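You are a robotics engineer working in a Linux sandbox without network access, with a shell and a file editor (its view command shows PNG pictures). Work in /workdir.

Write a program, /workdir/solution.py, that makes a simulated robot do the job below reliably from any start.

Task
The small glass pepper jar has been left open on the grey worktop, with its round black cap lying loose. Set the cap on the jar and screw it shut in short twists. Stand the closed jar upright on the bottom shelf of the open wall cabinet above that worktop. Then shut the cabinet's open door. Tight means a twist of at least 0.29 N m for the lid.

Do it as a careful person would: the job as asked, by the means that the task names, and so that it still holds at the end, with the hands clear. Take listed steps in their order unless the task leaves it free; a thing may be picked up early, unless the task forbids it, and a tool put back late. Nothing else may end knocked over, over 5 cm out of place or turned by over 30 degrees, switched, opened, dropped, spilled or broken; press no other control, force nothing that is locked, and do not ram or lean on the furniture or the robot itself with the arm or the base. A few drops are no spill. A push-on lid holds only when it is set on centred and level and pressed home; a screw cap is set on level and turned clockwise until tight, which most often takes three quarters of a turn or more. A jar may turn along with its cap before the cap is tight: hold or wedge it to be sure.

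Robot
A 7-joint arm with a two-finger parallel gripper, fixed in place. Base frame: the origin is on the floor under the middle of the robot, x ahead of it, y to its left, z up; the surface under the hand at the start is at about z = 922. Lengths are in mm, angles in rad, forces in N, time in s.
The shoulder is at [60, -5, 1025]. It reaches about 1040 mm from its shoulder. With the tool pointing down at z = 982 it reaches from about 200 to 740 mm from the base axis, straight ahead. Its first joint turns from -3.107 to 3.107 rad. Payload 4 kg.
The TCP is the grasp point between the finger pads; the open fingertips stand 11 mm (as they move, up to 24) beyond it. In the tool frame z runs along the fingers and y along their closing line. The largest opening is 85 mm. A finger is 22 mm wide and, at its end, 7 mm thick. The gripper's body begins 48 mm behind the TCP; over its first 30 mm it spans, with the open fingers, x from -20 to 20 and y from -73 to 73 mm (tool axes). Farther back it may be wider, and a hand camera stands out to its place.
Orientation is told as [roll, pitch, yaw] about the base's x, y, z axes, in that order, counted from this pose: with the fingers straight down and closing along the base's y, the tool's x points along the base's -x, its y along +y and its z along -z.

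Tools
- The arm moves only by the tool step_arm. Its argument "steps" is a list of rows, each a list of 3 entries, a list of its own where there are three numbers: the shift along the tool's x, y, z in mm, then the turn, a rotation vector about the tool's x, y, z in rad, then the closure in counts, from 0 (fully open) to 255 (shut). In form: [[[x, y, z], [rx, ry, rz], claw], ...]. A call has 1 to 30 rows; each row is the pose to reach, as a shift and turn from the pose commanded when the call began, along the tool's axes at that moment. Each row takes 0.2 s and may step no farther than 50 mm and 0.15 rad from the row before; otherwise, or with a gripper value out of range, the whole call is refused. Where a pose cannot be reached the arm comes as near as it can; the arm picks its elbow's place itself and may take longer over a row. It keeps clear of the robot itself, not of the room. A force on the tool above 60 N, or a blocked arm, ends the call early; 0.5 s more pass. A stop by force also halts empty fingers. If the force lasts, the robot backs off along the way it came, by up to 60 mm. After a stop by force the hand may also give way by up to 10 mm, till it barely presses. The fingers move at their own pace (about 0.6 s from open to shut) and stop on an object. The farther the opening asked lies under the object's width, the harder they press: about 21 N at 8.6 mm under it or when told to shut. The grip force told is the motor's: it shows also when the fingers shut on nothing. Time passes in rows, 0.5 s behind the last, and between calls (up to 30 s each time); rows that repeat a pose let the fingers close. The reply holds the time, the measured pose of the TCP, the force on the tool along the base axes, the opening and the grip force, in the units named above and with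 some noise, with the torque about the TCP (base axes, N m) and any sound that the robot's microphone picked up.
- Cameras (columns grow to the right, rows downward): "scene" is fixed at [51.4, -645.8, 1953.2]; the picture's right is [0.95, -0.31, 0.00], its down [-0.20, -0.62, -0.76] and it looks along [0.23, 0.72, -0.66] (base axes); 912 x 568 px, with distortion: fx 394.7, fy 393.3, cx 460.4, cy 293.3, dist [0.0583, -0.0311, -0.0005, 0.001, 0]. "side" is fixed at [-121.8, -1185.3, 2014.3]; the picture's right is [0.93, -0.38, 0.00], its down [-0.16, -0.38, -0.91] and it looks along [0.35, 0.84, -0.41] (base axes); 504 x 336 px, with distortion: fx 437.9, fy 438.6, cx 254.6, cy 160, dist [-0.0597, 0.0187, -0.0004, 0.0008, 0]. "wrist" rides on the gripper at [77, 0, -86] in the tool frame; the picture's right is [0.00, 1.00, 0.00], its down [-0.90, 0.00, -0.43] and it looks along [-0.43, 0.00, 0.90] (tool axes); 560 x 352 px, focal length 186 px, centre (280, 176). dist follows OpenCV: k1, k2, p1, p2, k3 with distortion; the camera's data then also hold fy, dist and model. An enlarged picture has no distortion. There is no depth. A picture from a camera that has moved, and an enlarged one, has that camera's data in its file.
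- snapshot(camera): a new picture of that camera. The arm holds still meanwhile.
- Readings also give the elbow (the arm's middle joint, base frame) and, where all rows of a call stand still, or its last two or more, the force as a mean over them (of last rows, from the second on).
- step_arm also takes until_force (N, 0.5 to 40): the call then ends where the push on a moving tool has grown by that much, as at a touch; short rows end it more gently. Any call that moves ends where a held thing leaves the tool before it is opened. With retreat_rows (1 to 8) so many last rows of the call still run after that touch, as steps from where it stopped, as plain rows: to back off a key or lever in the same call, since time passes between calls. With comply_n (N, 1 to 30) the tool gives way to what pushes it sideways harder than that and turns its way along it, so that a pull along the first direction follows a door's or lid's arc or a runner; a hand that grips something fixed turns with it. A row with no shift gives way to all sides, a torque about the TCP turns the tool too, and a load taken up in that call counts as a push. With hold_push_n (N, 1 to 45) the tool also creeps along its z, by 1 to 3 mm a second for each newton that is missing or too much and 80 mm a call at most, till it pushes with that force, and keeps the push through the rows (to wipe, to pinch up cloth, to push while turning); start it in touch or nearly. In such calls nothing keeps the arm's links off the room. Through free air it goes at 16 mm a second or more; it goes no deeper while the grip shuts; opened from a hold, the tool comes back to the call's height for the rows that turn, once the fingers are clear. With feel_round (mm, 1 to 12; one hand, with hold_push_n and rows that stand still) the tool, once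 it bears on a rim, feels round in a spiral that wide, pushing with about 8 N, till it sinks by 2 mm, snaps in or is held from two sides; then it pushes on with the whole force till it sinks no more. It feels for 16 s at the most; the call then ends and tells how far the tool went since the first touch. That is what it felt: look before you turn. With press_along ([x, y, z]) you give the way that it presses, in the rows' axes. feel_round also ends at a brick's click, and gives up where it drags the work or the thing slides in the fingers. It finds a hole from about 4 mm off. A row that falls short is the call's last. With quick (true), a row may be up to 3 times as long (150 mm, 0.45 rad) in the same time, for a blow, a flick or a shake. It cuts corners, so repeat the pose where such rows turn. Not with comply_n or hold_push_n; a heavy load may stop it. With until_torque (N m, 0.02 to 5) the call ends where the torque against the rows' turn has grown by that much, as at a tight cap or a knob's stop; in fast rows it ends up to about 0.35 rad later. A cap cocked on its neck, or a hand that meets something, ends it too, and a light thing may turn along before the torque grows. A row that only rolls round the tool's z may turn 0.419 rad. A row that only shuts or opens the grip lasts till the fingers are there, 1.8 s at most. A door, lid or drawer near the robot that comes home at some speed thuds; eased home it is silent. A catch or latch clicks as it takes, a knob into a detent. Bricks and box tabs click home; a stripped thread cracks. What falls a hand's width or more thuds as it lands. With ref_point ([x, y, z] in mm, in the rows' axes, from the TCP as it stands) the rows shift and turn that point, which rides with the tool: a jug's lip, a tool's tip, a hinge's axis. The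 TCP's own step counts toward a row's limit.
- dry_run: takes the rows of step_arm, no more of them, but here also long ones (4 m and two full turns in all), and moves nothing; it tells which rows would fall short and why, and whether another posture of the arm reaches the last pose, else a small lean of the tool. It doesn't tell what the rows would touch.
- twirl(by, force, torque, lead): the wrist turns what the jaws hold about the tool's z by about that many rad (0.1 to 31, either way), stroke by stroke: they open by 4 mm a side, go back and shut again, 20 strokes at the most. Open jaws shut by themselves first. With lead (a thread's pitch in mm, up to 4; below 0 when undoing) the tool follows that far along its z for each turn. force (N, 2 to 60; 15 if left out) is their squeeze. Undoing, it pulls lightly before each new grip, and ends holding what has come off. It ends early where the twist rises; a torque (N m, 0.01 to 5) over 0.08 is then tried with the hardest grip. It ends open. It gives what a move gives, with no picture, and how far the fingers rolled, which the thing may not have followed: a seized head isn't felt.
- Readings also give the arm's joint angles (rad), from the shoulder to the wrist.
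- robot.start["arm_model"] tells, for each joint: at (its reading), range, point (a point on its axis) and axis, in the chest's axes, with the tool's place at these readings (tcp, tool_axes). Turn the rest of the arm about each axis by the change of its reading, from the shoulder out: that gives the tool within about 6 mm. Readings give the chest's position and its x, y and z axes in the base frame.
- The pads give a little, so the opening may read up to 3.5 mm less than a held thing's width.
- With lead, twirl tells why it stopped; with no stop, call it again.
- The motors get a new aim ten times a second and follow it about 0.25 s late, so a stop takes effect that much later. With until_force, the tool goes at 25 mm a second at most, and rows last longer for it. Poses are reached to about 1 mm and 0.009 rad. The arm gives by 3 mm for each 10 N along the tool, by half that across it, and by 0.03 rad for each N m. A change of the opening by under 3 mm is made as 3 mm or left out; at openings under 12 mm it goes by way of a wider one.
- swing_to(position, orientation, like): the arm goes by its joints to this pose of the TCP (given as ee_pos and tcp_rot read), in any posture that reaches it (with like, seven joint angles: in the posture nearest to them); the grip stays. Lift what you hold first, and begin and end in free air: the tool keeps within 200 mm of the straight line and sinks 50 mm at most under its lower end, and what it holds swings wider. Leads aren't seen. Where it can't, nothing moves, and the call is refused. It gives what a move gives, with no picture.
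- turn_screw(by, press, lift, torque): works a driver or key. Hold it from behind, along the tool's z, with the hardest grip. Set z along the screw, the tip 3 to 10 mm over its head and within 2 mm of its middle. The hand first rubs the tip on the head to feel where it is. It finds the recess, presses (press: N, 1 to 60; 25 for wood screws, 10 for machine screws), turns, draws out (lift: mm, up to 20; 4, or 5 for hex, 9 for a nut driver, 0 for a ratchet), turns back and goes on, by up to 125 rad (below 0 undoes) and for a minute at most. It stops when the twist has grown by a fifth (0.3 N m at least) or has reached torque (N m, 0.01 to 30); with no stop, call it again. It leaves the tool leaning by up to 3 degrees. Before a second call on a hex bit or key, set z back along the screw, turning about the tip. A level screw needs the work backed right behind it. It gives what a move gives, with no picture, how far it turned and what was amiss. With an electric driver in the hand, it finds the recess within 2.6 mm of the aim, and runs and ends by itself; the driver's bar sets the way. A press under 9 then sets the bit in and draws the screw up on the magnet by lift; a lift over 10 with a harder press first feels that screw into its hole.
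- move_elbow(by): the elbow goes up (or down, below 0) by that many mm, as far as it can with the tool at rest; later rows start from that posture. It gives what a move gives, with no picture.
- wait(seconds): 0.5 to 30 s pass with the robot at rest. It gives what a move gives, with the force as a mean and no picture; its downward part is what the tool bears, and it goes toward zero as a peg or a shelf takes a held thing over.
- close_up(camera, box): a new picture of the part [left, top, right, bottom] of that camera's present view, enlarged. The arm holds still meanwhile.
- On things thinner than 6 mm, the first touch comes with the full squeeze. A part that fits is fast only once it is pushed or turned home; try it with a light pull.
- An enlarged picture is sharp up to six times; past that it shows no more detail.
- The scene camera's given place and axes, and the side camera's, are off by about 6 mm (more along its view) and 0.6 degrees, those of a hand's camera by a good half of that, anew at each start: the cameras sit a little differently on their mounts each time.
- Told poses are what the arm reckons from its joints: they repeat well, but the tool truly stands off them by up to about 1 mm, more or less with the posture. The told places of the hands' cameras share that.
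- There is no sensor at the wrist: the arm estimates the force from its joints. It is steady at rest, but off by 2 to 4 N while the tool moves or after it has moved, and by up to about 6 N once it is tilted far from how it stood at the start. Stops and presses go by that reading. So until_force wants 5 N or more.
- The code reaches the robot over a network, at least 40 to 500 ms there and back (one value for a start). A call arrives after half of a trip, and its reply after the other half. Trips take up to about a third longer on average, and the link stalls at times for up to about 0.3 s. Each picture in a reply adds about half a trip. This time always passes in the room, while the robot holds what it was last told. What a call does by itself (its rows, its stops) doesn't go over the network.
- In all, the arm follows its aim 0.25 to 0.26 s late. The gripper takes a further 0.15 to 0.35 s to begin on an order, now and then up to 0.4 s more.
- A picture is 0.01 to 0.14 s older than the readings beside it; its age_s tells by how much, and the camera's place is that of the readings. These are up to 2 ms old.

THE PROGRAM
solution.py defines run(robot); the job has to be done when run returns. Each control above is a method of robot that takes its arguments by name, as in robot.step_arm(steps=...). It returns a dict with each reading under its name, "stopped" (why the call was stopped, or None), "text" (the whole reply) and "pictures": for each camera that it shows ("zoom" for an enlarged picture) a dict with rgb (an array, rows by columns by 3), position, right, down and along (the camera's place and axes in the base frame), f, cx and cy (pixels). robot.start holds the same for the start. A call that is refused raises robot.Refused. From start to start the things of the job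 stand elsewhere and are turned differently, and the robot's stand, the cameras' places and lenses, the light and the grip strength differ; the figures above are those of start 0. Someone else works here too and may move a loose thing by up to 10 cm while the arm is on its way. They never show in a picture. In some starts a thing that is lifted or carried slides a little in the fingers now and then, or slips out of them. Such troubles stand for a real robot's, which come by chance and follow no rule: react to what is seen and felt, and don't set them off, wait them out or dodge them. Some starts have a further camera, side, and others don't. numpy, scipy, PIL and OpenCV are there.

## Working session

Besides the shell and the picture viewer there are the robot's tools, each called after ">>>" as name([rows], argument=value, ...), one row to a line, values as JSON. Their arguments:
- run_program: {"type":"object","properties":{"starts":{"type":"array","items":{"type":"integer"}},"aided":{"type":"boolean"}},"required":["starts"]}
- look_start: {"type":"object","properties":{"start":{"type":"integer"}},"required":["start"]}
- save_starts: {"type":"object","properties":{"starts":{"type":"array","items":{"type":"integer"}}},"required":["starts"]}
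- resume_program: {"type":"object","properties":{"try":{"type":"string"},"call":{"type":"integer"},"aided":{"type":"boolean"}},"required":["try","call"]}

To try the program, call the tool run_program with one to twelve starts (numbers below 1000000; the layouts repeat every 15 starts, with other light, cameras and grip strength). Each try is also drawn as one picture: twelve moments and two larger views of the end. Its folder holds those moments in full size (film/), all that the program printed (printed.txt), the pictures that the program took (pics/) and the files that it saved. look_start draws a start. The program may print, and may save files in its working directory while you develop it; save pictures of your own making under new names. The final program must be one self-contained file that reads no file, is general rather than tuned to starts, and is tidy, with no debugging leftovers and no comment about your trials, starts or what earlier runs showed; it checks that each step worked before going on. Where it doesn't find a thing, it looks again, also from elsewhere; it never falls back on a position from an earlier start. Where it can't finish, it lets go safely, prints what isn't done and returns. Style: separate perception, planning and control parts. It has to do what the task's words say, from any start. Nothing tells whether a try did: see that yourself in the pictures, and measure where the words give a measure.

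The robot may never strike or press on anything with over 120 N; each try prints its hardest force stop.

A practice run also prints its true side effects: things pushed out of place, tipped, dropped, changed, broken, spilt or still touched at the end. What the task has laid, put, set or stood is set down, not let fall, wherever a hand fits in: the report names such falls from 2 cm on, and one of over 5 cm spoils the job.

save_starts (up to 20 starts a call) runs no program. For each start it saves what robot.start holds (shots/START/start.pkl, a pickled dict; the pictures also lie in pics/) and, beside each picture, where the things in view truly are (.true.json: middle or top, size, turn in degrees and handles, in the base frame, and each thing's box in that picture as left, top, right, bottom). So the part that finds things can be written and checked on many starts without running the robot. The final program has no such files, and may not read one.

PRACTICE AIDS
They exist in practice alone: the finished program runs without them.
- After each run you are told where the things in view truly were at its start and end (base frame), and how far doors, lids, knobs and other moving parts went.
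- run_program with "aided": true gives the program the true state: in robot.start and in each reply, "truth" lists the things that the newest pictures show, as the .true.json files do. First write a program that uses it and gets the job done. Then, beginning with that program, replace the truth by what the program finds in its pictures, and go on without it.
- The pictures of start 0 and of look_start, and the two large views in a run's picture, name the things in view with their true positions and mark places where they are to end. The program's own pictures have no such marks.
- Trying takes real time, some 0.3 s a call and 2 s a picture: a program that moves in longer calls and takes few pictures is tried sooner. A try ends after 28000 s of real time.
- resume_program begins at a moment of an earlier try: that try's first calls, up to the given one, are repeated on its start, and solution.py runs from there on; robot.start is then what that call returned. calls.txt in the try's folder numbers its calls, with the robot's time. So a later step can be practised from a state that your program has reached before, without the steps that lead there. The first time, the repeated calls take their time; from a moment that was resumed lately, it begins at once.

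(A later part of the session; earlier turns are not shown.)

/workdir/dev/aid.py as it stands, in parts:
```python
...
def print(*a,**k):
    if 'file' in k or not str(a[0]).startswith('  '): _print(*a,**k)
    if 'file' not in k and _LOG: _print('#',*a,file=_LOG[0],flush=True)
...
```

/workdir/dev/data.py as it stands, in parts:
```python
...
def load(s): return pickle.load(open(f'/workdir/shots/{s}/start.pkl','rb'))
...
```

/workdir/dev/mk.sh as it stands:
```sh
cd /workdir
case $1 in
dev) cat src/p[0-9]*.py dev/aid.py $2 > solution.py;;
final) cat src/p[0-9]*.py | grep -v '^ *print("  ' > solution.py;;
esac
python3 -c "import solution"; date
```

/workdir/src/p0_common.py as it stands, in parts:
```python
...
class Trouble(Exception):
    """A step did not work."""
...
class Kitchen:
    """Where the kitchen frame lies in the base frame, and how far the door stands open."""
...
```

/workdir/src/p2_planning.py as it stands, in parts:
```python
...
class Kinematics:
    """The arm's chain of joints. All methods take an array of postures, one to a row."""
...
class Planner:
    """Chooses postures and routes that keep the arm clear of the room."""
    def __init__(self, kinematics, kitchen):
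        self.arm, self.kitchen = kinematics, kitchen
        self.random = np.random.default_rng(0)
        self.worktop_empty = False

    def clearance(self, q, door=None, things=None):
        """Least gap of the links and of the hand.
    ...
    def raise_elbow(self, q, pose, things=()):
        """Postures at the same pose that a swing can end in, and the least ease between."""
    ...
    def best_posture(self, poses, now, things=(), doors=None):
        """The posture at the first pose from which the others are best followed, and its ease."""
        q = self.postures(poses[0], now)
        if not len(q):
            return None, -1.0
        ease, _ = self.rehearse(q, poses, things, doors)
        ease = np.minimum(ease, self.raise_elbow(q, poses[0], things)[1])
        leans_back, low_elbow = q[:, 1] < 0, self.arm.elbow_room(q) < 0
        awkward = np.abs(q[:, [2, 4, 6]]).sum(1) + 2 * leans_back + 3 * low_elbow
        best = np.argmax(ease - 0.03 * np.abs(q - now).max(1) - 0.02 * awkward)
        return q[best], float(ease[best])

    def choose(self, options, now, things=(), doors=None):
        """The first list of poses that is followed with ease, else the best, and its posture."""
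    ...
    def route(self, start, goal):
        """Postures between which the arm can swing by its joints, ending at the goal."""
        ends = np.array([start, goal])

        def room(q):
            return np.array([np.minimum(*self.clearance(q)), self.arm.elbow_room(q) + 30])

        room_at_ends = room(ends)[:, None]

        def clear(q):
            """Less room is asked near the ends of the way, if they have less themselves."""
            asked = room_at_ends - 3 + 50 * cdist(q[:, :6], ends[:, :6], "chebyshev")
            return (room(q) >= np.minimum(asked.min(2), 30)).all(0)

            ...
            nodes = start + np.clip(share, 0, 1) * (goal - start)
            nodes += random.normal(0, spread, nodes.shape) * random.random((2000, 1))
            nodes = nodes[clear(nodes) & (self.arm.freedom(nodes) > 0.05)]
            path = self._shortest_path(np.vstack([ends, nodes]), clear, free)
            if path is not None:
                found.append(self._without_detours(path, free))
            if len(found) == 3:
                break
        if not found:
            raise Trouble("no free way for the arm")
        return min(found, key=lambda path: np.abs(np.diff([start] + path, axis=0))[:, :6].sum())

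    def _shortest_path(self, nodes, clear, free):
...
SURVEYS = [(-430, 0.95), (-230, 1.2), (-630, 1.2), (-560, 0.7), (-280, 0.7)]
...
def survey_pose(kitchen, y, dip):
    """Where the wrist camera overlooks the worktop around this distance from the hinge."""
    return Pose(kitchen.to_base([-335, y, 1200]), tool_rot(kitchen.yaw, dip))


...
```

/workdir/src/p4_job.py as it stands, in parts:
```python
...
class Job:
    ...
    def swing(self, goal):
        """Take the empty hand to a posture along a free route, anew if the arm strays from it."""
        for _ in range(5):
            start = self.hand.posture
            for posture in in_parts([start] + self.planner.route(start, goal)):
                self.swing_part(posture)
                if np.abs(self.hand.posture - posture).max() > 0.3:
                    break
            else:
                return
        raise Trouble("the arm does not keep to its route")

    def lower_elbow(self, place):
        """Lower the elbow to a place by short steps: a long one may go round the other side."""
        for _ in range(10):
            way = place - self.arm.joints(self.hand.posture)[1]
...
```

```bash
cd /workdir && cp -r src work/src_before_deadends && python3 - <<'EOF'
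p='src/p2_planning.py'
s=open(p).read()
def rep(a,b):
    global s
    assert s.count(a)==1,a
    s=s.replace(a,b)
rep('''        self.worktop_empty = False

''','''        self.worktop_empty, self.dead_ends = False, []

''')
rep('''        best = np.argmax(ease - 0.03 * np.abs(q - now).max(1) - 0.02 * awkward)
''','''        for dead_end in self.dead_ends:
            awkward += 10 * (np.abs(q - dead_end)[:, :4].max(1) < 1.5)
        best = np.argmax(ease - 0.03 * np.abs(q - now).max(1) - 0.02 * awkward)
''')
rep('''        """Postures between which the arm can swing by its joints, ending at the goal."""
''','''        """Postures between which the arm can swing by its joints, ending at the goal.

        A goal that no way leads to is noted, so that another posture is preferred next.
        """
''')
rep('''        if not found:
            raise Trouble("no free way for the arm")
''','''        if not found:
            self.dead_ends.append(goal)
            raise Trouble("no free way for the arm")
''')
open(p,'w').write(s)
p='src/p4_job.py'
s=open(p).read()
rep('''                    break
            else:
                return
        raise Trouble("the arm does not keep to its route")
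''','''                    break
            else:
                self.planner.dead_ends.clear()
                return
        raise Trouble("the arm does not keep to its route")
''')
open(p,'w').write(s)
EOF
cat > /tmp/rt2.py <<'EOF'
exec(open('/workdir/dev/lib.py').read())
import pickle,re,sys
arm=Kinematics(pickle.load(open('/workdir/shots/3/start.pkl','rb')))
rng=np.random.default_rng(int(sys.argv[1]))
q=np.array([-2.26,-0.78,-1.36,1.21,-0.84,1.97,-2.57])
for trial in range(14):
    k=np.array([744.87,-327.93,-0.79]) if trial<3 else np.array([751,-334,-0.785])+rng.normal(0,1,3)*[7,7,0.012]
    kit=Kitchen(*k); pl=Planner(arm,kit); pl.random=np.random.default_rng(rng.integers(1e6))
    y,dip=SURVEYS[0]; log=[]
    for i in range(10):
        poses,post=pl.choose([[survey_pose(kit,y+a,dip) for a in (0,st)] for st in (130,-130)],q)
        goal=pl.raise_elbow(post[None],poses[0])[0][0]
        try: r=pl.route(q,goal); log.append(('ok',goal[:3],round(np.abs(np.diff([q]+r,axis=0))[:,:6].sum(),1))); break
        except Trouble: log.append(('FAIL',goal[:3]))
    print(k,np.array(pl.clearance(q[None])).ravel(),*log,flush=True)
EOF
(OMP_NUM_THREADS=1 python3 /tmp/rt2.py 1 > /tmp/a1 &  OMP_NUM_THREADS=1 python3 /tmp/rt2.py 2 > /tmp/a2; wait); sed 's/array//g; s/np.float64//g' /tmp/a1 /tmp/a2
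```

```text
[ 744.87 -327.93   -0.79] [ 6.89 36.61] ('FAIL', ([ 0.22, -0.55,  0.97])) ('ok', ([-2.35, -0.14, -0.69]), (7.4))
[ 744.87 -327.93   -0.79] [ 6.89 36.61] ('ok', ([ 0.22, -0.55,  0.97]), (14.1))
[ 744.87 -327.93   -0.79] [ 6.89 36.61] ('FAIL', ([ 0.22, -0.55,  0.97])) ('ok', ([-2.35, -0.14, -0.69]), (6.7))
[ 753.31 -343.12   -0.77] [21.46 42.92] ('ok', ([-2.64,  0.61, -2.02]), (8.2))
[ 754.12 -337.76   -0.78] [14.6  38.01] ('ok', ([-2.66,  0.6 , -2.04]), (8.1))
[ 753.06 -333.8    -0.78] [11.84 36.97] ('ok', ([-2.68,  0.6 , -2.06]), (9.6))
[ 745.84 -335.14   -0.79] [10.99 37.88] ('ok', ([-2.72,  0.61, -2.09]), (8.0))
[ 751.28 -336.05   -0.79] [ 6.49 32.31] ('ok', ([-2.72,  0.59, -2.08]), (9.0))
[ 749.2  -333.94   -0.79] [ 9.23 35.8 ] ('ok', ([-2.71,  0.6 , -2.08]), (7.7))
[ 758.05 -352.98   -0.81] [11.82 29.7 ] ('ok', ([-2.68,  0.57, -2.04]), (8.0))
[ 749.78 -336.96   -0.78] [14.24 39.11] ('ok', ([-2.69,  0.61, -2.06]), (9.5))
[ 750.14 -319.18   -0.8 ] [-7.21 26.64] ('ok', ([ 0.14, -0.51,  0.92]), (15.4))
[ 748.36 -319.7    -0.78] [ 5.34 36.71] ('ok', ([ 0.24, -0.55,  0.97]), (14.2))
[ 747.4  -345.54   -0.78] [22.21 44.6 ] ('ok', ([-2.66,  0.62, -2.04]), (8.0))
[ 744.87 -327.93   -0.79] [ 6.89 36.61] ('FAIL', ([ 0.22, -0.55,  0.97])) ('ok', ([-2.35, -0.14, -0.69]), (6.3))
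[ 744.87 -327.93   -0.79] [ 6.89 36.61] ('FAIL', ([ 0.22, -0.55,  0.97])) ('FAIL', ([-2.35, -0.14, -0.69])) ('FAIL', ([0.87, 0.17, 2.6 ])) ('ok', ([ 0.22, -0.55,  0.97]), (13.7))
[ 744.87 -327.93   -0.79] [ 6.89 36.61] ('FAIL', ([ 0.22, -0.55,  0.97])) ('ok', ([-2.35, -0.14, -0.69]), (6.3))
[ 748.11 -351.09   -0.76] [36.41 55.98] ('ok', ([-2.59,  0.64, -1.99]), (8.4))
[ 759.01 -336.28   -0.78] [11.89 34.62] ('ok', ([-2.65,  0.6 , -2.03]), (8.2))
[ 747.12 -327.16   -0.79] [ 5.44 35.02] ('FAIL', ([ 0.22, -0.54,  0.97])) ('ok', ([-2.74,  0.6 , -2.11]), (7.9))
[ 748.7  -339.55   -0.78] [18.43 42.37] ('ok', ([-2.67,  0.61, -2.05]), (8.7))
[ 754.82 -338.25   -0.78] [11.85 35.27] ('ok', ([-2.67,  0.6 , -2.05]), (6.8))
[ 744.75 -328.11   -0.78] [10.9  39.85] ('ok', ([-2.73,  0.61, -2.1 ]), (7.4))
[ 753.87 -341.08   -0.78] [18.71 40.83] ('ok', ([-2.65,  0.61, -2.03]), (6.6))
[ 765.4  -345.47   -0.81] [ 3.39 21.59] ('ok', ([-2.69,  0.56, -2.05]), (7.2))
[ 756.89 -333.1    -0.77] [12.31 36.46] ('ok', ([-2.66,  0.6 , -2.04]), (8.3))
[ 756.06 -332.53   -0.78] [ 7.44 32.71] ('ok', ([-2.69,  0.6 , -2.06]), (7.6))
[ 757.08 -341.91   -0.79] [10.52 32.36] ('ok', ([-2.68,  0.59, -2.04]), (7.5))
```

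```bash
cd /workdir && bash dev/mk.sh final && cp solution.py work/final_v2.py && wc -l solution.py && awk 'length>100' solution.py | wc -l; grep -n "print(\|open(\|truth\|pickle\|import " solution.py; python3 -m pyflakes solution.py 2>&1 | head; diff work/final_v1.py solution.py; sed -n 122,445p solution.py
```

```text
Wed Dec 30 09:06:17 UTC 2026
1627 solution.py
0
8:from collections import namedtuple
9:from enum import IntEnum
10:from functools import cached_property
12:import cv2
13:import numpy as np
14:from scipy import ndimage, optimize
15:from scipy.sparse import csr_matrix
16:from scipy.sparse.csgraph import dijkstra
17:from scipy.spatial.distance import cdist
18:from scipy.spatial.transform import Rotation
1623:            print("Trouble:", trouble)
1627:    print("Not done: " + "; ".join(undone) + "." if undone else "The job is done.")
python3.13: No module named pyflakes
740c740
<         self.worktop_empty = False
---
>         self.worktop_empty, self.dead_ends = False, []
820a821,822
>         for dead_end in self.dead_ends:
>             awkward += 10 * (np.abs(q - dead_end)[:, :4].max(1) < 1.5)
838c840,843
<         """Postures between which the arm can swing by its joints, ending at the goal."""
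---
>         """Postures between which the arm can swing by its joints, ending at the goal.
> 
>         A goal that no way leads to is noted, so that another posture is preferred next.
>         """
867a873
>             self.dead_ends.append(goal)
1259a1266
>                 self.planner.dead_ends.clear()
1262a1270,1279
>     def lower_elbow(self, place):
>         """Lower the elbow to a place by short steps: a long one may go round the other side."""
>         for _ in range(10):
>             way = place - self.arm.joints(self.hand.posture)[1]
>             if way[2] > -15:
>                 break
>             self.hand.move_elbow(max(way[2], -30))
>         if np.linalg.norm(way) > 60:
>             raise Trouble("the elbow is not where it has room")
> 
1267,1269c1284
<         drop = self.arm.joints(posture)[1, 2] - self.arm.joints(self.hand.posture)[1, 2]
<         if drop < -15:
<             self.hand.move_elbow(drop)
---
>         self.lower_elbow(self.arm.joints(posture)[1])

# ======================================================================================
# Perception
# ======================================================================================

class View:
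    """A picture with its camera. A mount is the camera's shift and turn in its own axes.

    For the wrist camera, the gripper's opening tells what part of the picture the hand hides.
    """

    def __init__(self, picture, opening=None):
        self.opening = opening
        self.rgb = np.ascontiguousarray(picture["rgb"], np.uint8)
        self.told_position = np.array(picture["position"], float)
        axes = np.array([picture[name] for name in ("right", "down", "along")], float).T
        self.told_axes = Rotation.from_matrix(axes).as_matrix()
        self.focal = np.array([picture["f"], picture.get("fy", picture["f"])], float)
        self.centre = np.array([picture["cx"], picture["cy"]], float) - 0.5
        self.distortion = picture.get("dist")
        self.size = np.array(self.rgb.shape[1::-1])
        self.remount(np.zeros(6))

    def remount(self, mount):
        self.position = self.told_position + self.told_axes @ mount[:3]
        self.axes = self.told_axes @ turn(mount[3:])
        return self

    def project(self, points):
        """Pixels of points, pixels to a mm there, and which points are in the picture."""
        local = (points - self.position) @ self.axes
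        depth = np.maximum(local[..., 2], 1.0)
        flat = local[..., :2] / depth[..., None]
        seen = local[..., 2] > 20
        if self.distortion is not None:
            seen &= (np.abs(flat) < 0.65 * self.size / self.focal).all(-1)
            square = np.minimum((flat ** 2).sum(-1, keepdims=True), 4)
            flat = flat * (1 + self.distortion[0] * square + self.distortion[1] * square ** 2)
        if self.opening is not None:
            aside, down = np.abs(flat[..., 0]), flat[..., 1]
            past_fingers = down < 0.1 + 0.45 * np.maximum(aside - 0.6, 0)
            if self.opening > 55:
                seen &= past_fingers | ((aside < self.opening / 250) & (down < 0.6))
            else:
                seen &= past_fingers & ((down < 0) | (aside > 0.3))
        pixels = flat * self.focal + self.centre
        seen &= ((pixels > 2) & (pixels < self.size - 3)).all(-1)
        return pixels, self.focal[0] / depth, seen

    def at(self, image, pixels, *layer):
        """The values of an image of this view at the nearest pixels."""
        column, row = np.moveaxis(np.clip(pixels + 0.5, 0, self.size - 1).astype(int), -1, 0)
        return image[(*layer, row, column)]

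    @cached_property
    def slopes(self):
        """Change of the colours' logarithms per pixel, to the right and downward."""
        tone = cv2.GaussianBlur(np.log(self.rgb.astype(np.float32) + 25), (0, 0), 1.0)
        return [cv2.Sobel(tone, cv2.CV_32F, dx, 1 - dx) / 8 for dx in (1, 0)]

    @cached_property
    def edge_distances(self):
        """For twelve directions, each pixel's distance from an edge that runs so; then any."""
        right, down = self.slopes
        strongest = np.argmax(np.hypot(right, down), axis=2)[..., None]
        right, down = (np.take_along_axis(slope, strongest, 2)[..., 0] for slope in (right, down))
        level = max(4 * np.percentile(np.hypot(right, down), 25), 0.009)
        edges = cv2.Canny(*((1e4 * slope).astype(np.int16) for slope in (right, down)),
                          1e4 * level, 1.8e4 * level, L2gradient=True) > 0
        direction = np.arctan2(right, -down)
        masks = [edges & (np.abs(np.sin(direction - k * np.pi / 12)) < 0.25) for k in range(12)]
        return np.array([cv2.distanceTransform(np.uint8(~mask), cv2.DIST_L2, 5)
                         for mask in masks + [edges]])

    def edge_match(self, lines, tolerance):
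        """For points along lines: 1 on an edge that runs their way, 0 a tolerance (mm) away."""
        pixels, scale, seen = self.project(lines)
        way = np.gradient(pixels, axis=-2)
        layer = np.rint(np.arctan2(way[..., 1], way[..., 0]) * 12 / np.pi).astype(int) % 12
        distance = self.at(self.edge_distances, pixels, layer)
        return np.maximum(1 - distance / (1 + tolerance * scale), 0), seen


def lines(ends, count):
    ends = np.array(ends, float)
    return np.linspace(ends[:, 0], ends[:, 1], count, axis=1)


# Straight edges in the kitchen frame, and lines across the worktop that are free of edges.
WORKTOP_EDGES = lines([[(WORKTOP_FRONT, 0, WORKTOP_Z), (WORKTOP_FRONT, -300, WORKTOP_Z)],
                       [(WORKTOP_FRONT, -300, WORKTOP_Z), (WORKTOP_FRONT, -800, WORKTOP_Z)],
                       [(-335, WORKTOP_LEFT, WORKTOP_Z), (-100, WORKTOP_LEFT, WORKTOP_Z)],
                       [(-80, WORKTOP_LEFT, WORKTOP_Z), (260, WORKTOP_LEFT, WORKTOP_Z)]], 10)
ROOM_EDGES = lines([[(305, 0, WORKTOP_Z), (305, -1000, WORKTOP_Z)],
                    [(322, 0, 1022), (322, -1000, 1022)],
                    [(10, -10, CABINET_Z), (10, -10, 1900)],
                    [(0, -556, CABINET_Z), (0, -556, 1900)],
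                    [(0, -556, CABINET_Z), (0, -1110, CABINET_Z)],
                    [(22, -30, SHELF_Z), (22, -500, SHELF_Z)],
                    [(25, -30, 1650), (25, -500, 1650)],
                    [(-30, -590, 1445), (-30, -590, 1535)]], 10)
WORKTOP_INSIDE = lines([[(-315, -22, WORKTOP_Z), (-315, -700, WORKTOP_Z)],
                        [(-315, -22, WORKTOP_Z), (0, -22, WORKTOP_Z)]], 10)


def placed(points, places):
    """Points of the kitchen frame in the base frame, for each place (x, y, yaw) of that frame."""
    rots = turn(np.outer(places[:, 2], UP))
    origins = np.c_[places[:, :2], np.zeros(len(places))]
    return np.einsum("nij,lpj->nlpi", rots, points) + origins[:, None, None]


def kitchen_scores(views, places, tolerance):
    """How well the furniture's edges fit the pictures, for each place of the kitchen frame."""
    scores = np.zeros(len(places))
    for first in range(0, len(places), 4000):
        some, score = places[first:first + 4000], scores[first:first + 4000]
        edges = placed(np.vstack([WORKTOP_EDGES, ROOM_EDGES]), some)
        inside = placed(WORKTOP_INSIDE, some)
        for view in views:
            if view.opening is not None:
                match, seen = view.edge_match(edges[:, :len(WORKTOP_EDGES)], tolerance)
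                score += 2 * ((match - 0.15) * seen).sum((1, 2))
                pixels, scale, seen = view.project(inside)
                at_an_edge = view.at(view.edge_distances[-1], pixels) < 12 * scale
                score -= (at_an_edge & seen).sum((1, 2))
            else:
                match, seen = view.edge_match(edges, max(tolerance, 25))
                score += ((match - 0.3) * seen).sum((1, 2))
    return scores


def refine_kitchen(views, place):
    """The best place of the kitchen frame near a given one, and its score."""
    steps = np.mgrid[-3:4, -3:4, -3:4].reshape(3, -1).T
    pivot = np.array([[[-200.0, -300.0, 0.0]]])
    for step, tolerance in ((8, 18), (3, 8), (1, 5)):
        places = place + steps * [step, step, step / 700]
        middle = placed(pivot, places * [0, 0, 1])[:, 0, 0, :2]
        places[:, :2] -= middle - middle.mean(0)
        scores = kitchen_scores(views, places, tolerance)
        place = places[np.argmax(scores)]
    return place, scores.max()


def search_kitchen(views):
    """The place of the kitchen frame, among all that have the robot stand before the worktop."""
    stands = np.mgrid[-1000:-500:25, -900:200:25, -1.6:1.6:0.05].reshape(3, -1).T
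    origins = -(turn(np.outer(stands[:, 2], UP)) @ (stands * [1, 1, 0])[..., None])[..., 0]
    places = np.c_[origins[:, :2], stands[:, 2]]
    scores, found = kitchen_scores(views, places, 40), []
    for _ in range(6):
        best = np.argmax(scores)
        found.append(refine_kitchen(views, places[best]))
        scores[(np.abs(places - places[best]) < [45, 45, 0.12]).all(1)] = -np.inf
    return max(found, key=lambda pair: pair[1])


def behind_arm(view, points, joints):
    """Which points lie in the picture where the arm does, given the places of its joints."""
    mask = np.zeros(view.rgb.shape[:2], np.uint8)
    pixels, scale, _ = view.project(joints)
    cv2.polylines(mask, [np.int32(pixels)], False, 1, int(min(140 * scale.max(), 200)))
    return view.at(mask, view.project(points)[0]) > 0


def door_angle(views, kitchen, joints):
    """How far the door stands open, by the slope of its lower edge.

    Where the arm hides that edge, or the door is nearly shut, the angle known so far is kept.
    """
    angles = np.radians(np.arange(30, 106))
    scores = -100 * np.minimum(np.abs(angles - kitchen.door), 0.1)
    for view in views:
        for i, angle in enumerate(angles):
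            outside = kitchen.from_base(view.position) @ door_points(angle, [0, 1, 0]) > 0
            edge = np.linspace((15, 0, CABINET_Z), (DOOR_WIDTH, 0, CABINET_Z), 60)
            edge[:, 1] = 0 if outside else -DOOR_THICKNESS
            edges = kitchen.to_base(door_points(angle, edge))
            edges = edges + np.arange(-30, 31, 1.5)[:, None, None] * UP
            match, seen = view.edge_match(edges, 2.5)
            scores[i] += ((match - 0.15) * (seen & ~behind_arm(view, edges, joints))).sum(1).max()
    return angles[np.argmax(scores)] if scores.max() > 15 else kitchen.door


def solid(*rings):
    """Points on a convex solid of revolution, given by rings of (radius, height)."""
    circle = np.array([heading(angle) for angle in np.linspace(0, 2 * np.pi, 90, endpoint=False)])
    return np.vstack([radius * circle + height * UP for radius, height in rings])


CAP = [solid((19.5, 0), (19.5, 16), (19.1, 17.2), (18, 18))]
JAR_BODY = solid((21.5, 0), (21.5, 72), (19, 79))
OPEN_JAR = [JAR_BODY, solid((17, 82), (17, 100))]
CLOSED_JAR = [JAR_BODY, CAP[0] + (CLOSED_HEIGHT - CAP_HEIGHT) * UP]


def lying_jar(yaw):
    """The closed jar on its side, around its middle, with its cap toward the yaw."""
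    rot = turn(np.pi / 2 * np.cross(UP, heading(yaw)))
    return [(part - CLOSED_HEIGHT / 2 * UP) @ rot.T + JAR_RADIUS * UP for part in CLOSED_JAR]


def outline(view, shape, place, spacing):
    """Points of a shape that lie on its outline in a view, and the outward normals there."""
    hulls, points, normals = [], [], []
    for part in shape:
        pixels, scale, _ = view.project(part + place)
        loop = cv2.convexHull(np.float32(pixels), returnPoints=False)[:, 0]
        loop = np.r_[loop, loop[0]]
        sides = np.diff(pixels[loop], axis=0)
        run = np.r_[0, np.cumsum(np.linalg.norm(sides, axis=1))]
        marks = np.arange(0, run[-1], max(spacing * scale.mean(), run[-1] / 200))
        points.append(np.column_stack([np.interp(marks, run, column) for column in part[loop].T]))
        side = sides[np.searchsorted(run, marks, "right") - 1]
        normals.append(side[:, ::-1] * [1, -1] / np.linalg.norm(side, axis=1, keepdims=True))
        hulls.append(np.float32(pixels[loop]))
    owners = np.concatenate([np.full(len(some), k) for k, some in enumerate(points)])
    points, normals = np.vstack(points), np.vstack(normals)
    outside = [all(k == owner or cv2.pointPolygonTest(hull, tuple(pixel), False) < 0
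                   for k, hull in enumerate(hulls))
               for owner, pixel in zip(owners, view.project(points + place)[0])]
    return points[outside], normals[outside]


def outermost_edges(view, pixels, normals, reach):
    """The outermost crisp edge within reach of each pixel along its normal, and if there is one."""
    offsets = np.arange(np.ceil(reach) + 1, -np.ceil(reach) - 1.1, -0.5)
    columns, rows = np.float32(pixels.T[..., None] + normals.T[..., None] * offsets)
    right, down = (cv2.remap(slope, columns, rows, cv2.INTER_LINEAR) for slope in view.slopes)
    slope = np.abs((right * normals[:, :1, None] + down * normals[:, 1:, None]).mean(2))
    before, middle, after = slope[:, :-2], slope[:, 1:-1], slope[:, 2:]
    level = np.maximum(0.3 * middle.max(1, keepdims=True), 0.03)
    peaks = (middle > before) & (middle >= after) & (middle > level)
    first = np.arange(len(pixels)), np.argmax(peaks, axis=1)
    bend = np.minimum(before[first] - 2 * middle[first] + after[first], -1e-9)
    offset = offsets[1:-1][first[1]] - 0.25 * np.clip((before[first] - after[first]) / bend, -1, 1)
    return pixels + offset[:, None] * normals, peaks.any(1)


MOUNT_SPREAD = np.array([3.0, 3.0, 6.0, 0.006, 0.006, 0.006])


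def fit_outline(views, shape, place, mount, spread, keep=None):
    """Fit a shape's outline to close views. Gives its place, the mount and the share that fits.

    The spread tells how far place (three numbers) and mount (six) may be off; 0 holds one fixed.
    keep picks the points of the outline that can be seen.
    """
    guess, change = np.r_[place, mount], np.zeros(9)
    for reach in (6.0, 3.0, 1.5, 1.0):
        state, marks, count = guess + change * spread, [], 0
        for view in views:
            points, normals = outline(view.remount(state[3:]), shape, state[:3], 1.2)
            pixels, scale, seen = view.project(points + state[:3])
            if keep is not None:
                seen &= keep(points)
            edges, found = outermost_edges(view, pixels, normals, reach * scale.mean())
            found &= seen
            marks.append((view, points[found], normals[found] / scale[found, None], edges[found]))
            count += seen.sum()

        def misfit(change):
            state, gaps = guess + change * spread, []
            for view, points, normals, edges in marks:
                pixels = view.remount(state[3:]).project(points + state[:3])[0]
                gaps.append(((pixels - edges) * normals).sum(1))
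            return np.concatenate(gaps)

        def robust_misfit(change):
            gaps, soft = misfit(change), reach / 5
            return np.r_[np.sign(gaps) * soft * np.sqrt(np.log1p((gaps / soft) ** 2)), 0.5 * change]

        change = optimize.least_squares(robust_misfit, change).x
    state = guess + change * spread
    return state[:3], state[3:], (np.abs(misfit(change)) < 0.6).sum() / max(count, 1)


def outline_scores(view, shape, places, keep=None):
    """For each place, what share of a shape's outline shows as a crisp edge if it stands there."""
    scores = np.zeros(len(places))
    right, down = (slope.mean(2) for slope in view.slopes)
    cells = np.unique(np.round(places / 50), axis=0, return_inverse=True)[1].ravel()
    in_view = view.project(places)[2] | view.project(places + shape[-1].mean(0))[2]
    for cell in np.unique(cells[in_view]):
        some = cells == cell
        points, normals = outline(view, shape, places[some].mean(0), 4.0)
        if keep is not None:
            points, normals = points[keep(points)], normals[keep(points)]
        pixels, _, seen = view.project(points + places[some, None])
        across = view.at(right, pixels) * normals[:, 0] + view.at(down, pixels) * normals[:, 1]
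        along = view.at(down, pixels) * normals[:, 0] - view.at(right, pixels) * normals[:, 1]
        edge = across / 0.09 if len(shape) == 1 else np.abs(across) / 0.04
        edge = np.clip(edge, 0, 1) * np.abs(across) ** 2 / (across ** 2 + 2 * along ** 2 + 1e-9)
        scores[some] = (edge * seen).sum(1) / np.maximum(seen.sum(1), 0.75 * len(points))
    return scores


def best_lying_jar(views, places, yaws):
    """Middle, yaw and score of the lying jar that fits best with its cap at one of the places."""
    for view in views:
        grey = view.rgb.mean(2)
        pixels, _, seen = view.project(places + JAR_RADIUS * UP)
        level = np.percentile(view.at(grey, pixels[seen]), 75) if seen.any() else 0
        places = places[seen & (view.at(ndimage.minimum_filter(grey, 3), pixels) < 0.5 * level)]
    best = None, None, 0.0
    for yaw in yaws if len(places) else ():
        middles = places - (CLOSED_HEIGHT - CAP_HEIGHT) / 2 * heading(yaw)
        scores = np.mean([outline_scores(view, lying_jar(yaw), middles) for view in views], axis=0)
        if scores.max() > best[2]:
            best = middles[np.argmax(scores)], yaw, scores.max()
    return best


def behind_jar(view, points, jar):
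    """Which points are hidden by the jar, or lie in it."""
    heights = np.linspace(0, CLOSED_HEIGHT, 9) + WORKTOP_Z
    share = (heights[:, None] - view.position[2]) / (points[:, 2] - view.position[2])
    passing = view.position[:2] + share[..., None] * (points[:, :2] - view.position[:2])
    return (np.linalg.norm(passing - jar, axis=-1) < JAR_RADIUS).any(0)


class Eyes:
    """Takes pictures and finds the kitchen, the jar and the cap in them."""
```

>>> run_program(starts=[600,601,603,604,612,613,614,616,618,602,605,606])

```text
start 600: the program ran to its end; ended at 359 s after 224 calls; force stops 0; side effects: none; picture: runs/063_start600/film.png
truly, at the start (base frame, mm): spice jar middle [615.0, -54.0, 972.0], turned -155.0 degrees; near wall cabinet left door middle [448.0, 237.0, 1748.0], turned to 90.0 degrees (shut 0.0, open 100.0); lid middle [550.0, -100.0, 931.0], turned 0.0 degrees; near base cabinet drawer middle [612.0, -48.0, 772.0], slid to 0.0 (shut 0.0, open 360.0)
truly, at the end (base frame, mm): spice jar middle [827.0, -53.0, 1432.0], turned -153.0 degrees; near wall cabinet left door middle [734.0, -31.0, 1748.0], turned to -0.0 degrees (shut 0.0, open 100.0); lid middle [827.0, -53.0, 1477.0], turned 128.0 degrees; tall glass middle [984.0, -38.0, 1457.0], turned -110.0 degrees
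truly, parts that move: near wall cabinet left door turns from 0 (shut) to 100 (open) degrees: 90 at the start, -0 to 90 on the way, -0 at the end; near base cabinet drawer slides from 0 (shut) to 360 (open) mm: 0 at the start, 0 to 0 on the way, 0 at the end; impact driver chuck turns from 0 (shut) to 360 (open) degrees: 0 at the start, 0 to 0 on the way, 0 at the end
The job is done.

start 601: the program ran to its end; ended at 423 s after 220 calls; force stops 0; side effects: none; picture: runs/063_start601/film.png
truly, at the start (base frame, mm): spice jar middle [709.0, -438.0, 972.0], turned -138.0 degrees; near wall cabinet left door middle [498.0, 187.0, 1748.0], turned to 90.0 degrees (shut 0.0, open 100.0); lid middle [600.0, -150.0, 931.0], turned 0.0 degrees; range oven dial middle [400.0, 293.0, 852.0], turned to 0.0 degrees (shut 0.0, open 260.0); near base cabinet drawer middle [662.0, -98.0, 772.0], slid to 0.0 (shut 0.0, open 360.0)
truly, at the end (base frame, mm): spice jar middle [879.0, -98.0, 1432.0], turned -110.0 degrees; near wall cabinet left door middle [784.0, -81.0, 1748.0], turned to -0.0 degrees (shut 0.0, open 100.0); lid middle [879.0, -98.0, 1477.0], turned 136.0 degrees; egg cup middle [978.0, -231.0, 1413.0], turned -69.0 degrees; tall glass middle [1034.0, -88.0, 1457.0], turned -110.0 degrees
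truly, parts that move: near wall cabinet left door turns from 0 (shut) to 100 (open) degrees: 90 at the start, -0 to 90 on the way, -0 at the end; range oven dial turns from 0 (shut) to 260 (open) degrees: 0 at the start, 0 to 0 on the way, 0 at the end; near base cabinet drawer slides from 0 (shut) to 360 (open) mm: 0 at the start, 0 to 0 on the way, 0 at the end; impact driver chuck turns from 0 (shut) to 360 (open) degrees: 0 at the start, 0 to 0 on the way, 0 at the end; impact driver trigger slides from 0 (shut) to 7 (open) mm: -0 at the start, -0 to -0 on the way, -0 at the end; impact driver direction switch turns from 0 (shut) to 50 (open) degrees: 0 at the start, 0 to 0 on the way, 0 at the end
The job is done.

start 603: the program ran to its end; ended at 404 s after 220 calls; force stops 0; side effects: none; picture: runs/063_start603/film.png
truly, at the start (base frame, mm): spice jar middle [510.0, -523.0, 972.0], turned 37.0 degrees; near wall cabinet left door middle [555.0, -149.0, 1748.0], turned to 90.0 degrees (shut 0.0, open 100.0); range oven dial middle [561.0, -5.0, 852.0], turned to 0.0 degrees (shut 0.0, open 260.0); range front right knob middle [671.0, 105.0, 852.0], turned to 180.0 degrees (shut 180.0, open 0.0); screw organiser lid middle [833.0, 87.0, 982.0], turned to -0.0 degrees (shut 0.0, open 100.0); screw organiser middle [833.0, 87.0, 952.0], turned 46.0 degrees; range back right knob middle [782.0, 216.0, 852.0], turned to 180.0 degrees (shut 180.0, open 0.0)
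truly, at the end (base frame, mm): spice jar middle [626.0, -613.0, 1432.0], turned 37.0 degrees; near wall cabinet left door middle [568.0, -541.0, 1748.0], turned to -0.0 degrees (shut 0.0, open 100.0); lid middle [626.0, -613.0, 1477.0], turned 79.0 degrees; tall glass middle [740.0, -723.0, 1457.0], turned -155.0 degrees
truly, parts that move: near wall cabinet left door turns from 0 (shut) to 100 (open) degrees: 90 at the start, -0 to 90 on the way, -0 at the end; range oven dial turns from 0 (shut) to 260 (open) degrees: 0 at the start, 0 to 0 on the way, 0 at the end; range front right knob turns from 180 (shut) to 0 (open) degrees: 180 at the start, 180 to 180 on the way, 180 at the end; screw organiser lid turns from 0 (shut) to 100 (open) degrees: -0 at the start, -0 to -0 on the way, -0 at the end; range back right knob turns from 180 (shut) to 0 (open) degrees: 180 at the start, 180 to 180 on the way, 180 at the end; near base cabinet drawer slides from 0 (shut) to 360 (open) mm: 0 at the start, 0 to 0 on the way, 0 at the end
The job is done.

start 604: the program ran to its end; ended at 357 s after 221 calls; force stops 0; side effects: none; picture: runs/063_start604/film.png
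truly, at the start (base frame, mm): spice jar middle [571.0, -468.0, 972.0], turned 43.0 degrees; near wall cabinet left door middle [591.0, -43.0, 1748.0], turned to 90.0 degrees (shut 0.0, open 100.0); lid middle [424.0, -354.0, 931.0], turned -45.0 degrees; range oven dial middle [596.0, 101.0, 852.0], turned to 0.0 degrees (shut 0.0, open 260.0)
truly, at the end (base frame, mm): spice jar middle [649.0, -524.0, 1432.0], turned 30.0 degrees; near wall cabinet left door middle [603.0, -434.0, 1748.0], turned to -0.0 degrees (shut 0.0, open 100.0); lid middle [649.0, -524.0, 1477.0], turned 70.0 degrees; milk jug middle [451.0, -937.0, 1432.0], turned -132.0 degrees
truly, parts that move: near wall cabinet left door turns from 0 (shut) to 100 (open) degrees: 90 at the start, -0 to 90 on the way, -0 at the end; range oven dial turns from 0 (shut) to 260 (open) degrees: 0 at the start, 0 to 0 on the way, 0 at the end; near base cabinet drawer slides from 0 (shut) to 360 (open) mm: 0 at the start, 0 to 0 on the way, 0 at the end
The job is done.

start 612: the program ran to its end; ended at 365 s after 223 calls; force stops 0; side effects: none; picture: runs/063_start612/film.png
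truly, at the start (base frame, mm): spice jar middle [566.0, -532.0, 972.0], turned 67.0 degrees; near wall cabinet bottom shelf top [523.0, -747.0, 1382.0], turned -135.0 degrees; near wall cabinet left door middle [591.0, -43.0, 1748.0], turned to 90.0 degrees (shut 0.0, open 100.0); lid middle [424.0, -354.0, 931.0], turned -45.0 degrees; range oven dial middle [596.0, 101.0, 852.0], turned to 0.0 degrees (shut 0.0, open 260.0)
truly, at the end (base frame, mm): spice jar middle [656.0, -508.0, 1432.0], turned 70.0 degrees; near wall cabinet bottom shelf top [523.0, -747.0, 1382.0], turned -135.0 degrees; near wall cabinet left door middle [603.0, -434.0, 1748.0], turned to -0.0 degrees (shut 0.0, open 100.0); lid middle [656.0, -508.0, 1477.0], turned 78.0 degrees; egg cup middle [634.0, -678.0, 1413.0], turned -114.0 degrees; mug middle [558.0, -811.0, 1429.0], turned -136.0 degrees; tall glass middle [775.0, -617.0, 1457.0], turned -155.0 degrees
truly, parts that move: near wall cabinet left door turns from 0 (shut) to 100 (open) degrees: 90 at the start, -0 to 90 on the way, -0 at the end; range oven dial turns from 0 (shut) to 260 (open) degrees: 0 at the start, 0 to 0 on the way, 0 at the end; near base cabinet drawer slides from 0 (shut) to 360 (open) mm: 0 at the start, 0 to 0 on the way, 0 at the end; impact driver chuck turns from 0 (shut) to 360 (open) degrees: 0 at the start, 0 to 0 on the way, 0 at the end; near wall cabinet right door turns from 0 (shut) to 100 (open) degrees: 0 at the start, 0 to 0 on the way, 0 at the end
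The job is done.

start 613: the program ran to its end; ended at 354 s after 216 calls; force stops 0; side effects: none; picture: runs/063_start613/film.png
truly, at the start (base frame, mm): spice jar middle [627.0, -355.0, 972.0], turned 54.0 degrees; near wall cabinet left door middle [448.0, 237.0, 1748.0], turned to 90.0 degrees (shut 0.0, open 100.0); lid middle [550.0, -100.0, 931.0], turned 0.0 degrees; near base cabinet drawer middle [612.0, -48.0, 772.0], slid to 0.0 (shut 0.0, open 360.0)
truly, at the end (base frame, mm): spice jar middle [829.0, -49.0, 1432.0], turned 84.0 degrees; near wall cabinet left door middle [734.0, -31.0, 1748.0], turned to -0.0 degrees (shut 0.0, open 100.0); lid middle [829.0, -49.0, 1477.0], turned 133.0 degrees; tall glass middle [984.0, -38.0, 1457.0], turned -110.0 degrees
truly, parts that move: near wall cabinet left door turns from 0 (shut) to 100 (open) degrees: 90 at the start, -0 to 90 on the way, -0 at the end; near base cabinet drawer slides from 0 (shut) to 360 (open) mm: 0 at the start, 0 to 0 on the way, 0 at the end; impact driver chuck turns from 0 (shut) to 360 (open) degrees: 0 at the start, 0 to 0 on the way, 0 at the end
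The job is done.

start 614: the program ran to its end; ended at 343 s after 218 calls; force stops 0; side effects: none; picture: runs/063_start614/film.png
truly, at the start (base frame, mm): spice jar middle [581.0, -282.0, 972.0], turned 179.0 degrees; near wall cabinet left door middle [448.0, 237.0, 1748.0], turned to 90.0 degrees (shut 0.0, open 100.0); lid middle [550.0, -100.0, 931.0], turned 0.0 degrees; near base cabinet drawer middle [612.0, -48.0, 772.0], slid to 0.0 (shut 0.0, open 360.0)
truly, at the end (base frame, mm): spice jar middle [827.0, -34.0, 1432.0], turned -156.0 degrees; near wall cabinet left door middle [734.0, -31.0, 1748.0], turned to -0.0 degrees (shut 0.0, open 100.0); lid middle [827.0, -34.0, 1477.0], turned 132.0 degrees; egg cup middle [928.0, -181.0, 1413.0], turned -69.0 degrees; tall glass middle [984.0, -38.0, 1457.0], turned -110.0 degrees
truly, parts that move: near wall cabinet left door turns from 0 (shut) to 100 (open) degrees: 90 at the start, -0 to 90 on the way, -0 at the end; near base cabinet drawer slides from 0 (shut) to 360 (open) mm: 0 at the start, 0 to 0 on the way, 0 at the end; impact driver chuck turns from 0 (shut) to 360 (open) degrees: 0 at the start, 0 to 0 on the way, 0 at the end; screw organiser lid turns from 0 (shut) to 100 (open) degrees: -0 at the start, -0 to -0 on the way, -0 at the end
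The job is done.

start 616: the program ran to its end; ended at 495 s after 256 calls; force stops 0; side effects: none; picture: runs/063_start616/film.png
truly, at the start (base frame, mm): spice jar middle [709.0, -438.0, 972.0], turned -138.0 degrees; near wall cabinet left door middle [498.0, 187.0, 1748.0], turned to 90.0 degrees (shut 0.0, open 100.0); lid middle [600.0, -150.0, 931.0], turned 0.0 degrees; range oven dial middle [400.0, 293.0, 852.0], turned to 0.0 degrees (shut 0.0, open 260.0); near base cabinet drawer middle [662.0, -98.0, 772.0], slid to 0.0 (shut 0.0, open 360.0)
truly, at the end (base frame, mm): spice jar middle [873.0, -97.0, 1432.0], turned 48.0 degrees; near wall cabinet left door middle [784.0, -81.0, 1748.0], turned to -0.0 degrees (shut 0.0, open 100.0); lid middle [873.0, -97.0, 1477.0], turned -64.0 degrees; egg cup middle [978.0, -231.0, 1413.0], turned -69.0 degrees; tall glass middle [1034.0, -88.0, 1457.0], turned -110.0 degrees
truly, parts that move: near wall cabinet left door turns from 0 (shut) to 100 (open) degrees: 90 at the start, -0 to 90 on the way, -0 at the end; range oven dial turns from 0 (shut) to 260 (open) degrees: 0 at the start, 0 to 0 on the way, 0 at the end; near base cabinet drawer slides from 0 (shut) to 360 (open) mm: 0 at the start, 0 to 0 on the way, 0 at the end; impact driver chuck turns from 0 (shut) to 360 (open) degrees: 0 at the start, 0 to 0 on the way, 0 at the end; impact driver trigger slides from 0 (shut) to 7 (open) mm: -0 at the start, -0 to -0 on the way, -0 at the end; screw organiser lid turns from 0 (shut) to 100 (open) degrees: -0 at the start, -0 to -0 on the way, -0 at the end
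Trouble: stopped in row 8: the held thing left the tool; the commanded pose is now the measured one
The job is done.

start 618: the program ran to its end; ended at 356 s after 218 calls; force stops 0; side effects: none; picture: runs/063_start618/film.png
truly, at the start (base frame, mm): spice jar middle [510.0, -523.0, 972.0], turned 37.0 degrees; near wall cabinet left door middle [555.0, -149.0, 1748.0], turned to 90.0 degrees (shut 0.0, open 100.0); range oven dial middle [561.0, -5.0, 852.0], turned to 0.0 degrees (shut 0.0, open 260.0); range front right knob middle [671.0, 105.0, 852.0], turned to 180.0 degrees (shut 180.0, open 0.0); screw organiser lid middle [833.0, 87.0, 982.0], turned to -0.0 degrees (shut 0.0, open 100.0); screw organiser middle [833.0, 87.0, 952.0], turned 46.0 degrees; range back right knob middle [782.0, 216.0, 852.0], turned to 180.0 degrees (shut 180.0, open 0.0)
truly, at the end (base frame, mm): spice jar middle [616.0, -613.0, 1432.0], turned 44.0 degrees; near wall cabinet left door middle [568.0, -541.0, 1748.0], turned to -0.0 degrees (shut 0.0, open 100.0); lid middle [616.0, -613.0, 1477.0], turned 87.0 degrees; tall glass middle [740.0, -723.0, 1457.0], turned -155.0 degrees
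truly, parts that move: near wall cabinet left door turns from 0 (shut) to 100 (open) degrees: 90 at the start, -0 to 90 on the way, -0 at the end; range oven dial turns from 0 (shut) to 260 (open) degrees: 0 at the start, 0 to 0 on the way, 0 at the end; range front right knob turns from 180 (shut) to 0 (open) degrees: 180 at the start, 180 to 180 on the way, 180 at the end; screw organiser lid turns from 0 (shut) to 100 (open) degrees: -0 at the start, -0 to -0 on the way, -0 at the end; range back right knob turns from 180 (shut) to 0 (open) degrees: 180 at the start, 180 to 180 on the way, 180 at the end; near base cabinet drawer slides from 0 (shut) to 360 (open) mm: 0 at the start, 0 to 0 on the way, 0 at the end
The job is done.

start 602: the program ran to its end; ended at 366 s after 225 calls; force stops 0; side effects: none; picture: runs/063_start602/film.png
truly, at the start (base frame, mm): spice jar middle [693.0, -249.0, 972.0], turned -29.0 degrees; near wall cabinet left door middle [398.0, 287.0, 1748.0], turned to 90.0 degrees (shut 0.0, open 100.0); lid middle [500.0, -50.0, 931.0], turned 0.0 degrees; near base cabinet drawer middle [562.0, 2.0, 772.0], slid to 0.0 (shut 0.0, open 360.0)
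truly, at the end (base frame, mm): spice jar middle [774.0, 6.0, 1432.0], turned -16.0 degrees; near wall cabinet left door middle [684.0, 19.0, 1748.0], turned to -0.0 degrees (shut 0.0, open 100.0); lid middle [774.0, 6.0, 1477.0], turned 127.0 degrees
truly, parts that move: near wall cabinet left door turns from 0 (shut) to 100 (open) degrees: 90 at the start, -0 to 90 on the way, -0 at the end; near base cabinet drawer slides from 0 (shut) to 360 (open) mm: 0 at the start, 0 to 0 on the way, 0 at the end; impact driver chuck turns from 0 (shut) to 360 (open) degrees: 0 at the start, 0 to 0 on the way, 0 at the end; impact driver trigger slides from 0 (shut) to 7 (open) mm: -0 at the start, -0 to -0 on the way, -0 at the end
The job is done.

start 605: the program ran to its end; ended at 354 s after 219 calls; force stops 0; side effects: none; picture: runs/063_start605/film.png
truly, at the start (base frame, mm): spice jar middle [717.0, -228.0, 972.0], turned 119.0 degrees; near wall cabinet left door middle [448.0, 237.0, 1748.0], turned to 90.0 degrees (shut 0.0, open 100.0); lid middle [550.0, -100.0, 931.0], turned 0.0 degrees; near base cabinet drawer middle [612.0, -48.0, 772.0], slid to 0.0 (shut 0.0, open 360.0)
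truly, at the end (base frame, mm): spice jar middle [826.0, -48.0, 1432.0], turned 139.0 degrees; near wall cabinet left door middle [734.0, -31.0, 1748.0], turned to -0.0 degrees (shut 0.0, open 100.0); lid middle [826.0, -48.0, 1477.0], turned 134.0 degrees; ramekin middle [851.0, -471.0, 1405.0], turned -71.0 degrees
truly, parts that move: near wall cabinet left door turns from 0 (shut) to 100 (open) degrees: 90 at the start, 0 to 90 on the way, -0 at the end; near base cabinet drawer slides from 0 (shut) to 360 (open) mm: 0 at the start, 0 to 0 on the way, 0 at the end; impact driver chuck turns from 0 (shut) to 360 (open) degrees: 0 at the start, 0 to 0 on the way, 0 at the end
The job is done.

start 606: the program ran to its end; ended at 378 s after 220 calls; force stops 0; side effects: none; picture: runs/063_start606/film.png
truly, at the start (base frame, mm): spice jar middle [800.0, -206.0, 972.0], turned -114.0 degrees; near wall cabinet left door middle [498.0, 187.0, 1748.0], turned to 90.0 degrees (shut 0.0, open 100.0); lid middle [600.0, -150.0, 931.0], turned 0.0 degrees; near base cabinet drawer middle [662.0, -98.0, 772.0], slid to 0.0 (shut 0.0, open 360.0)
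truly, at the end (base frame, mm): spice jar middle [876.0, -87.0, 1432.0], turned -103.0 degrees; near wall cabinet left door middle [784.0, -81.0, 1748.0], turned to -0.0 degrees (shut 0.0, open 100.0); lid middle [876.0, -87.0, 1477.0], turned 138.0 degrees
truly, parts that move: near wall cabinet left door turns from 0 (shut) to 100 (open) degrees: 90 at the start, -0 to 90 on the way, -0 at the end; near base cabinet drawer slides from 0 (shut) to 360 (open) mm: 0 at the start, 0 to 0 on the way, 0 at the end; impact driver chuck turns from 0 (shut) to 360 (open) degrees: 0 at the start, 0 to 0 on the way, 0 at the end; screw organiser lid turns from 0 (shut) to 100 (open) degrees: -0 at the start, -0 to -0 on the way, -0 at the end
The job is done.
```

```bash
cd /workdir && cat dev/rel.py; python3 dev/rel.py runs/053_* 2>&1 | tail -20; cmp solution.py work/final_v2.py && echo same; cat runs/063_start616/printed.txt; ls runs/063_start616
```

```text
import sys,re
for run in sys.argv[1:]:
    out=[];last=None
    for l in open(run+'/log.txt'):
        m=re.search(r"^(\d+) (\S+) snapshot.*'spice jar', \[(.*?)\], (\S+), (\d+)\) \('lid', \[(.*?)\], (\S+), (\d+)\)",l)
        if m:
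            j=eval(m[3]);c=eval(m[6])
            if abs(j[0]-c[0])+abs(j[1]-c[1])<25 and c[2]-j[2]<135:
                x=(round((float(m[7])-float(m[4])+180)%360-180),round(c[2]-j[2]))
                if x!=last or 'follow' in m[2]: out.append('%s:%s/%s'%(m[1],*x))
                last=x
    print(run,*out)
runs/053_start400 47:-134/120 77:-19/45 98:-27/45 116:-34/45 136:-34/45 155:-40/45 180:-40/45
runs/053_start401 45:148/121 53:144/124 83:-102/45 103:-115/45 121:-118/45 141:-119/45 161:-121/45 185:-122/45 187:-122/45 199:-121/45
runs/053_start402 46:-85/123 76:27/45 96:20/45 115:15/45 135:10/45 156:8/45 182:8/45 194:7/45 203:7/45
runs/053_start403 50:-47/119 80:70/45 100:59/45 120:54/45 139:53/45 159:49/45 183:50/45 185:50/45 197:49/45
runs/053_start404 48:-166/119 78:-51/45 98:-65/45 118:-68/45 137:-68/45 157:-71/45 182:-71/45
runs/053_start405 48:-176/121 78:-61/45 97:-70/45 117:-75/45 138:-79/45 159:-83/45 184:-83/45 190:-82/45
runs/053_start406 46:159/111 76:-86/45 95:-99/45 115:-99/45 135:-102/45 155:-106/45 177:-107/45 179:-107/45 191:-106/45
runs/053_start407 45:42/120 75:158/45 94:145/45 113:139/45 133:139/45 152:137/45 177:137/45 194:137/45 200:138/44 206:138/45
same
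Trouble: stopped in row 8: the held thing left the tool; the commanded pose is now the measured one
The job is done.
calls.txt
film
film.png
pics
printed.txt
solution.py
```

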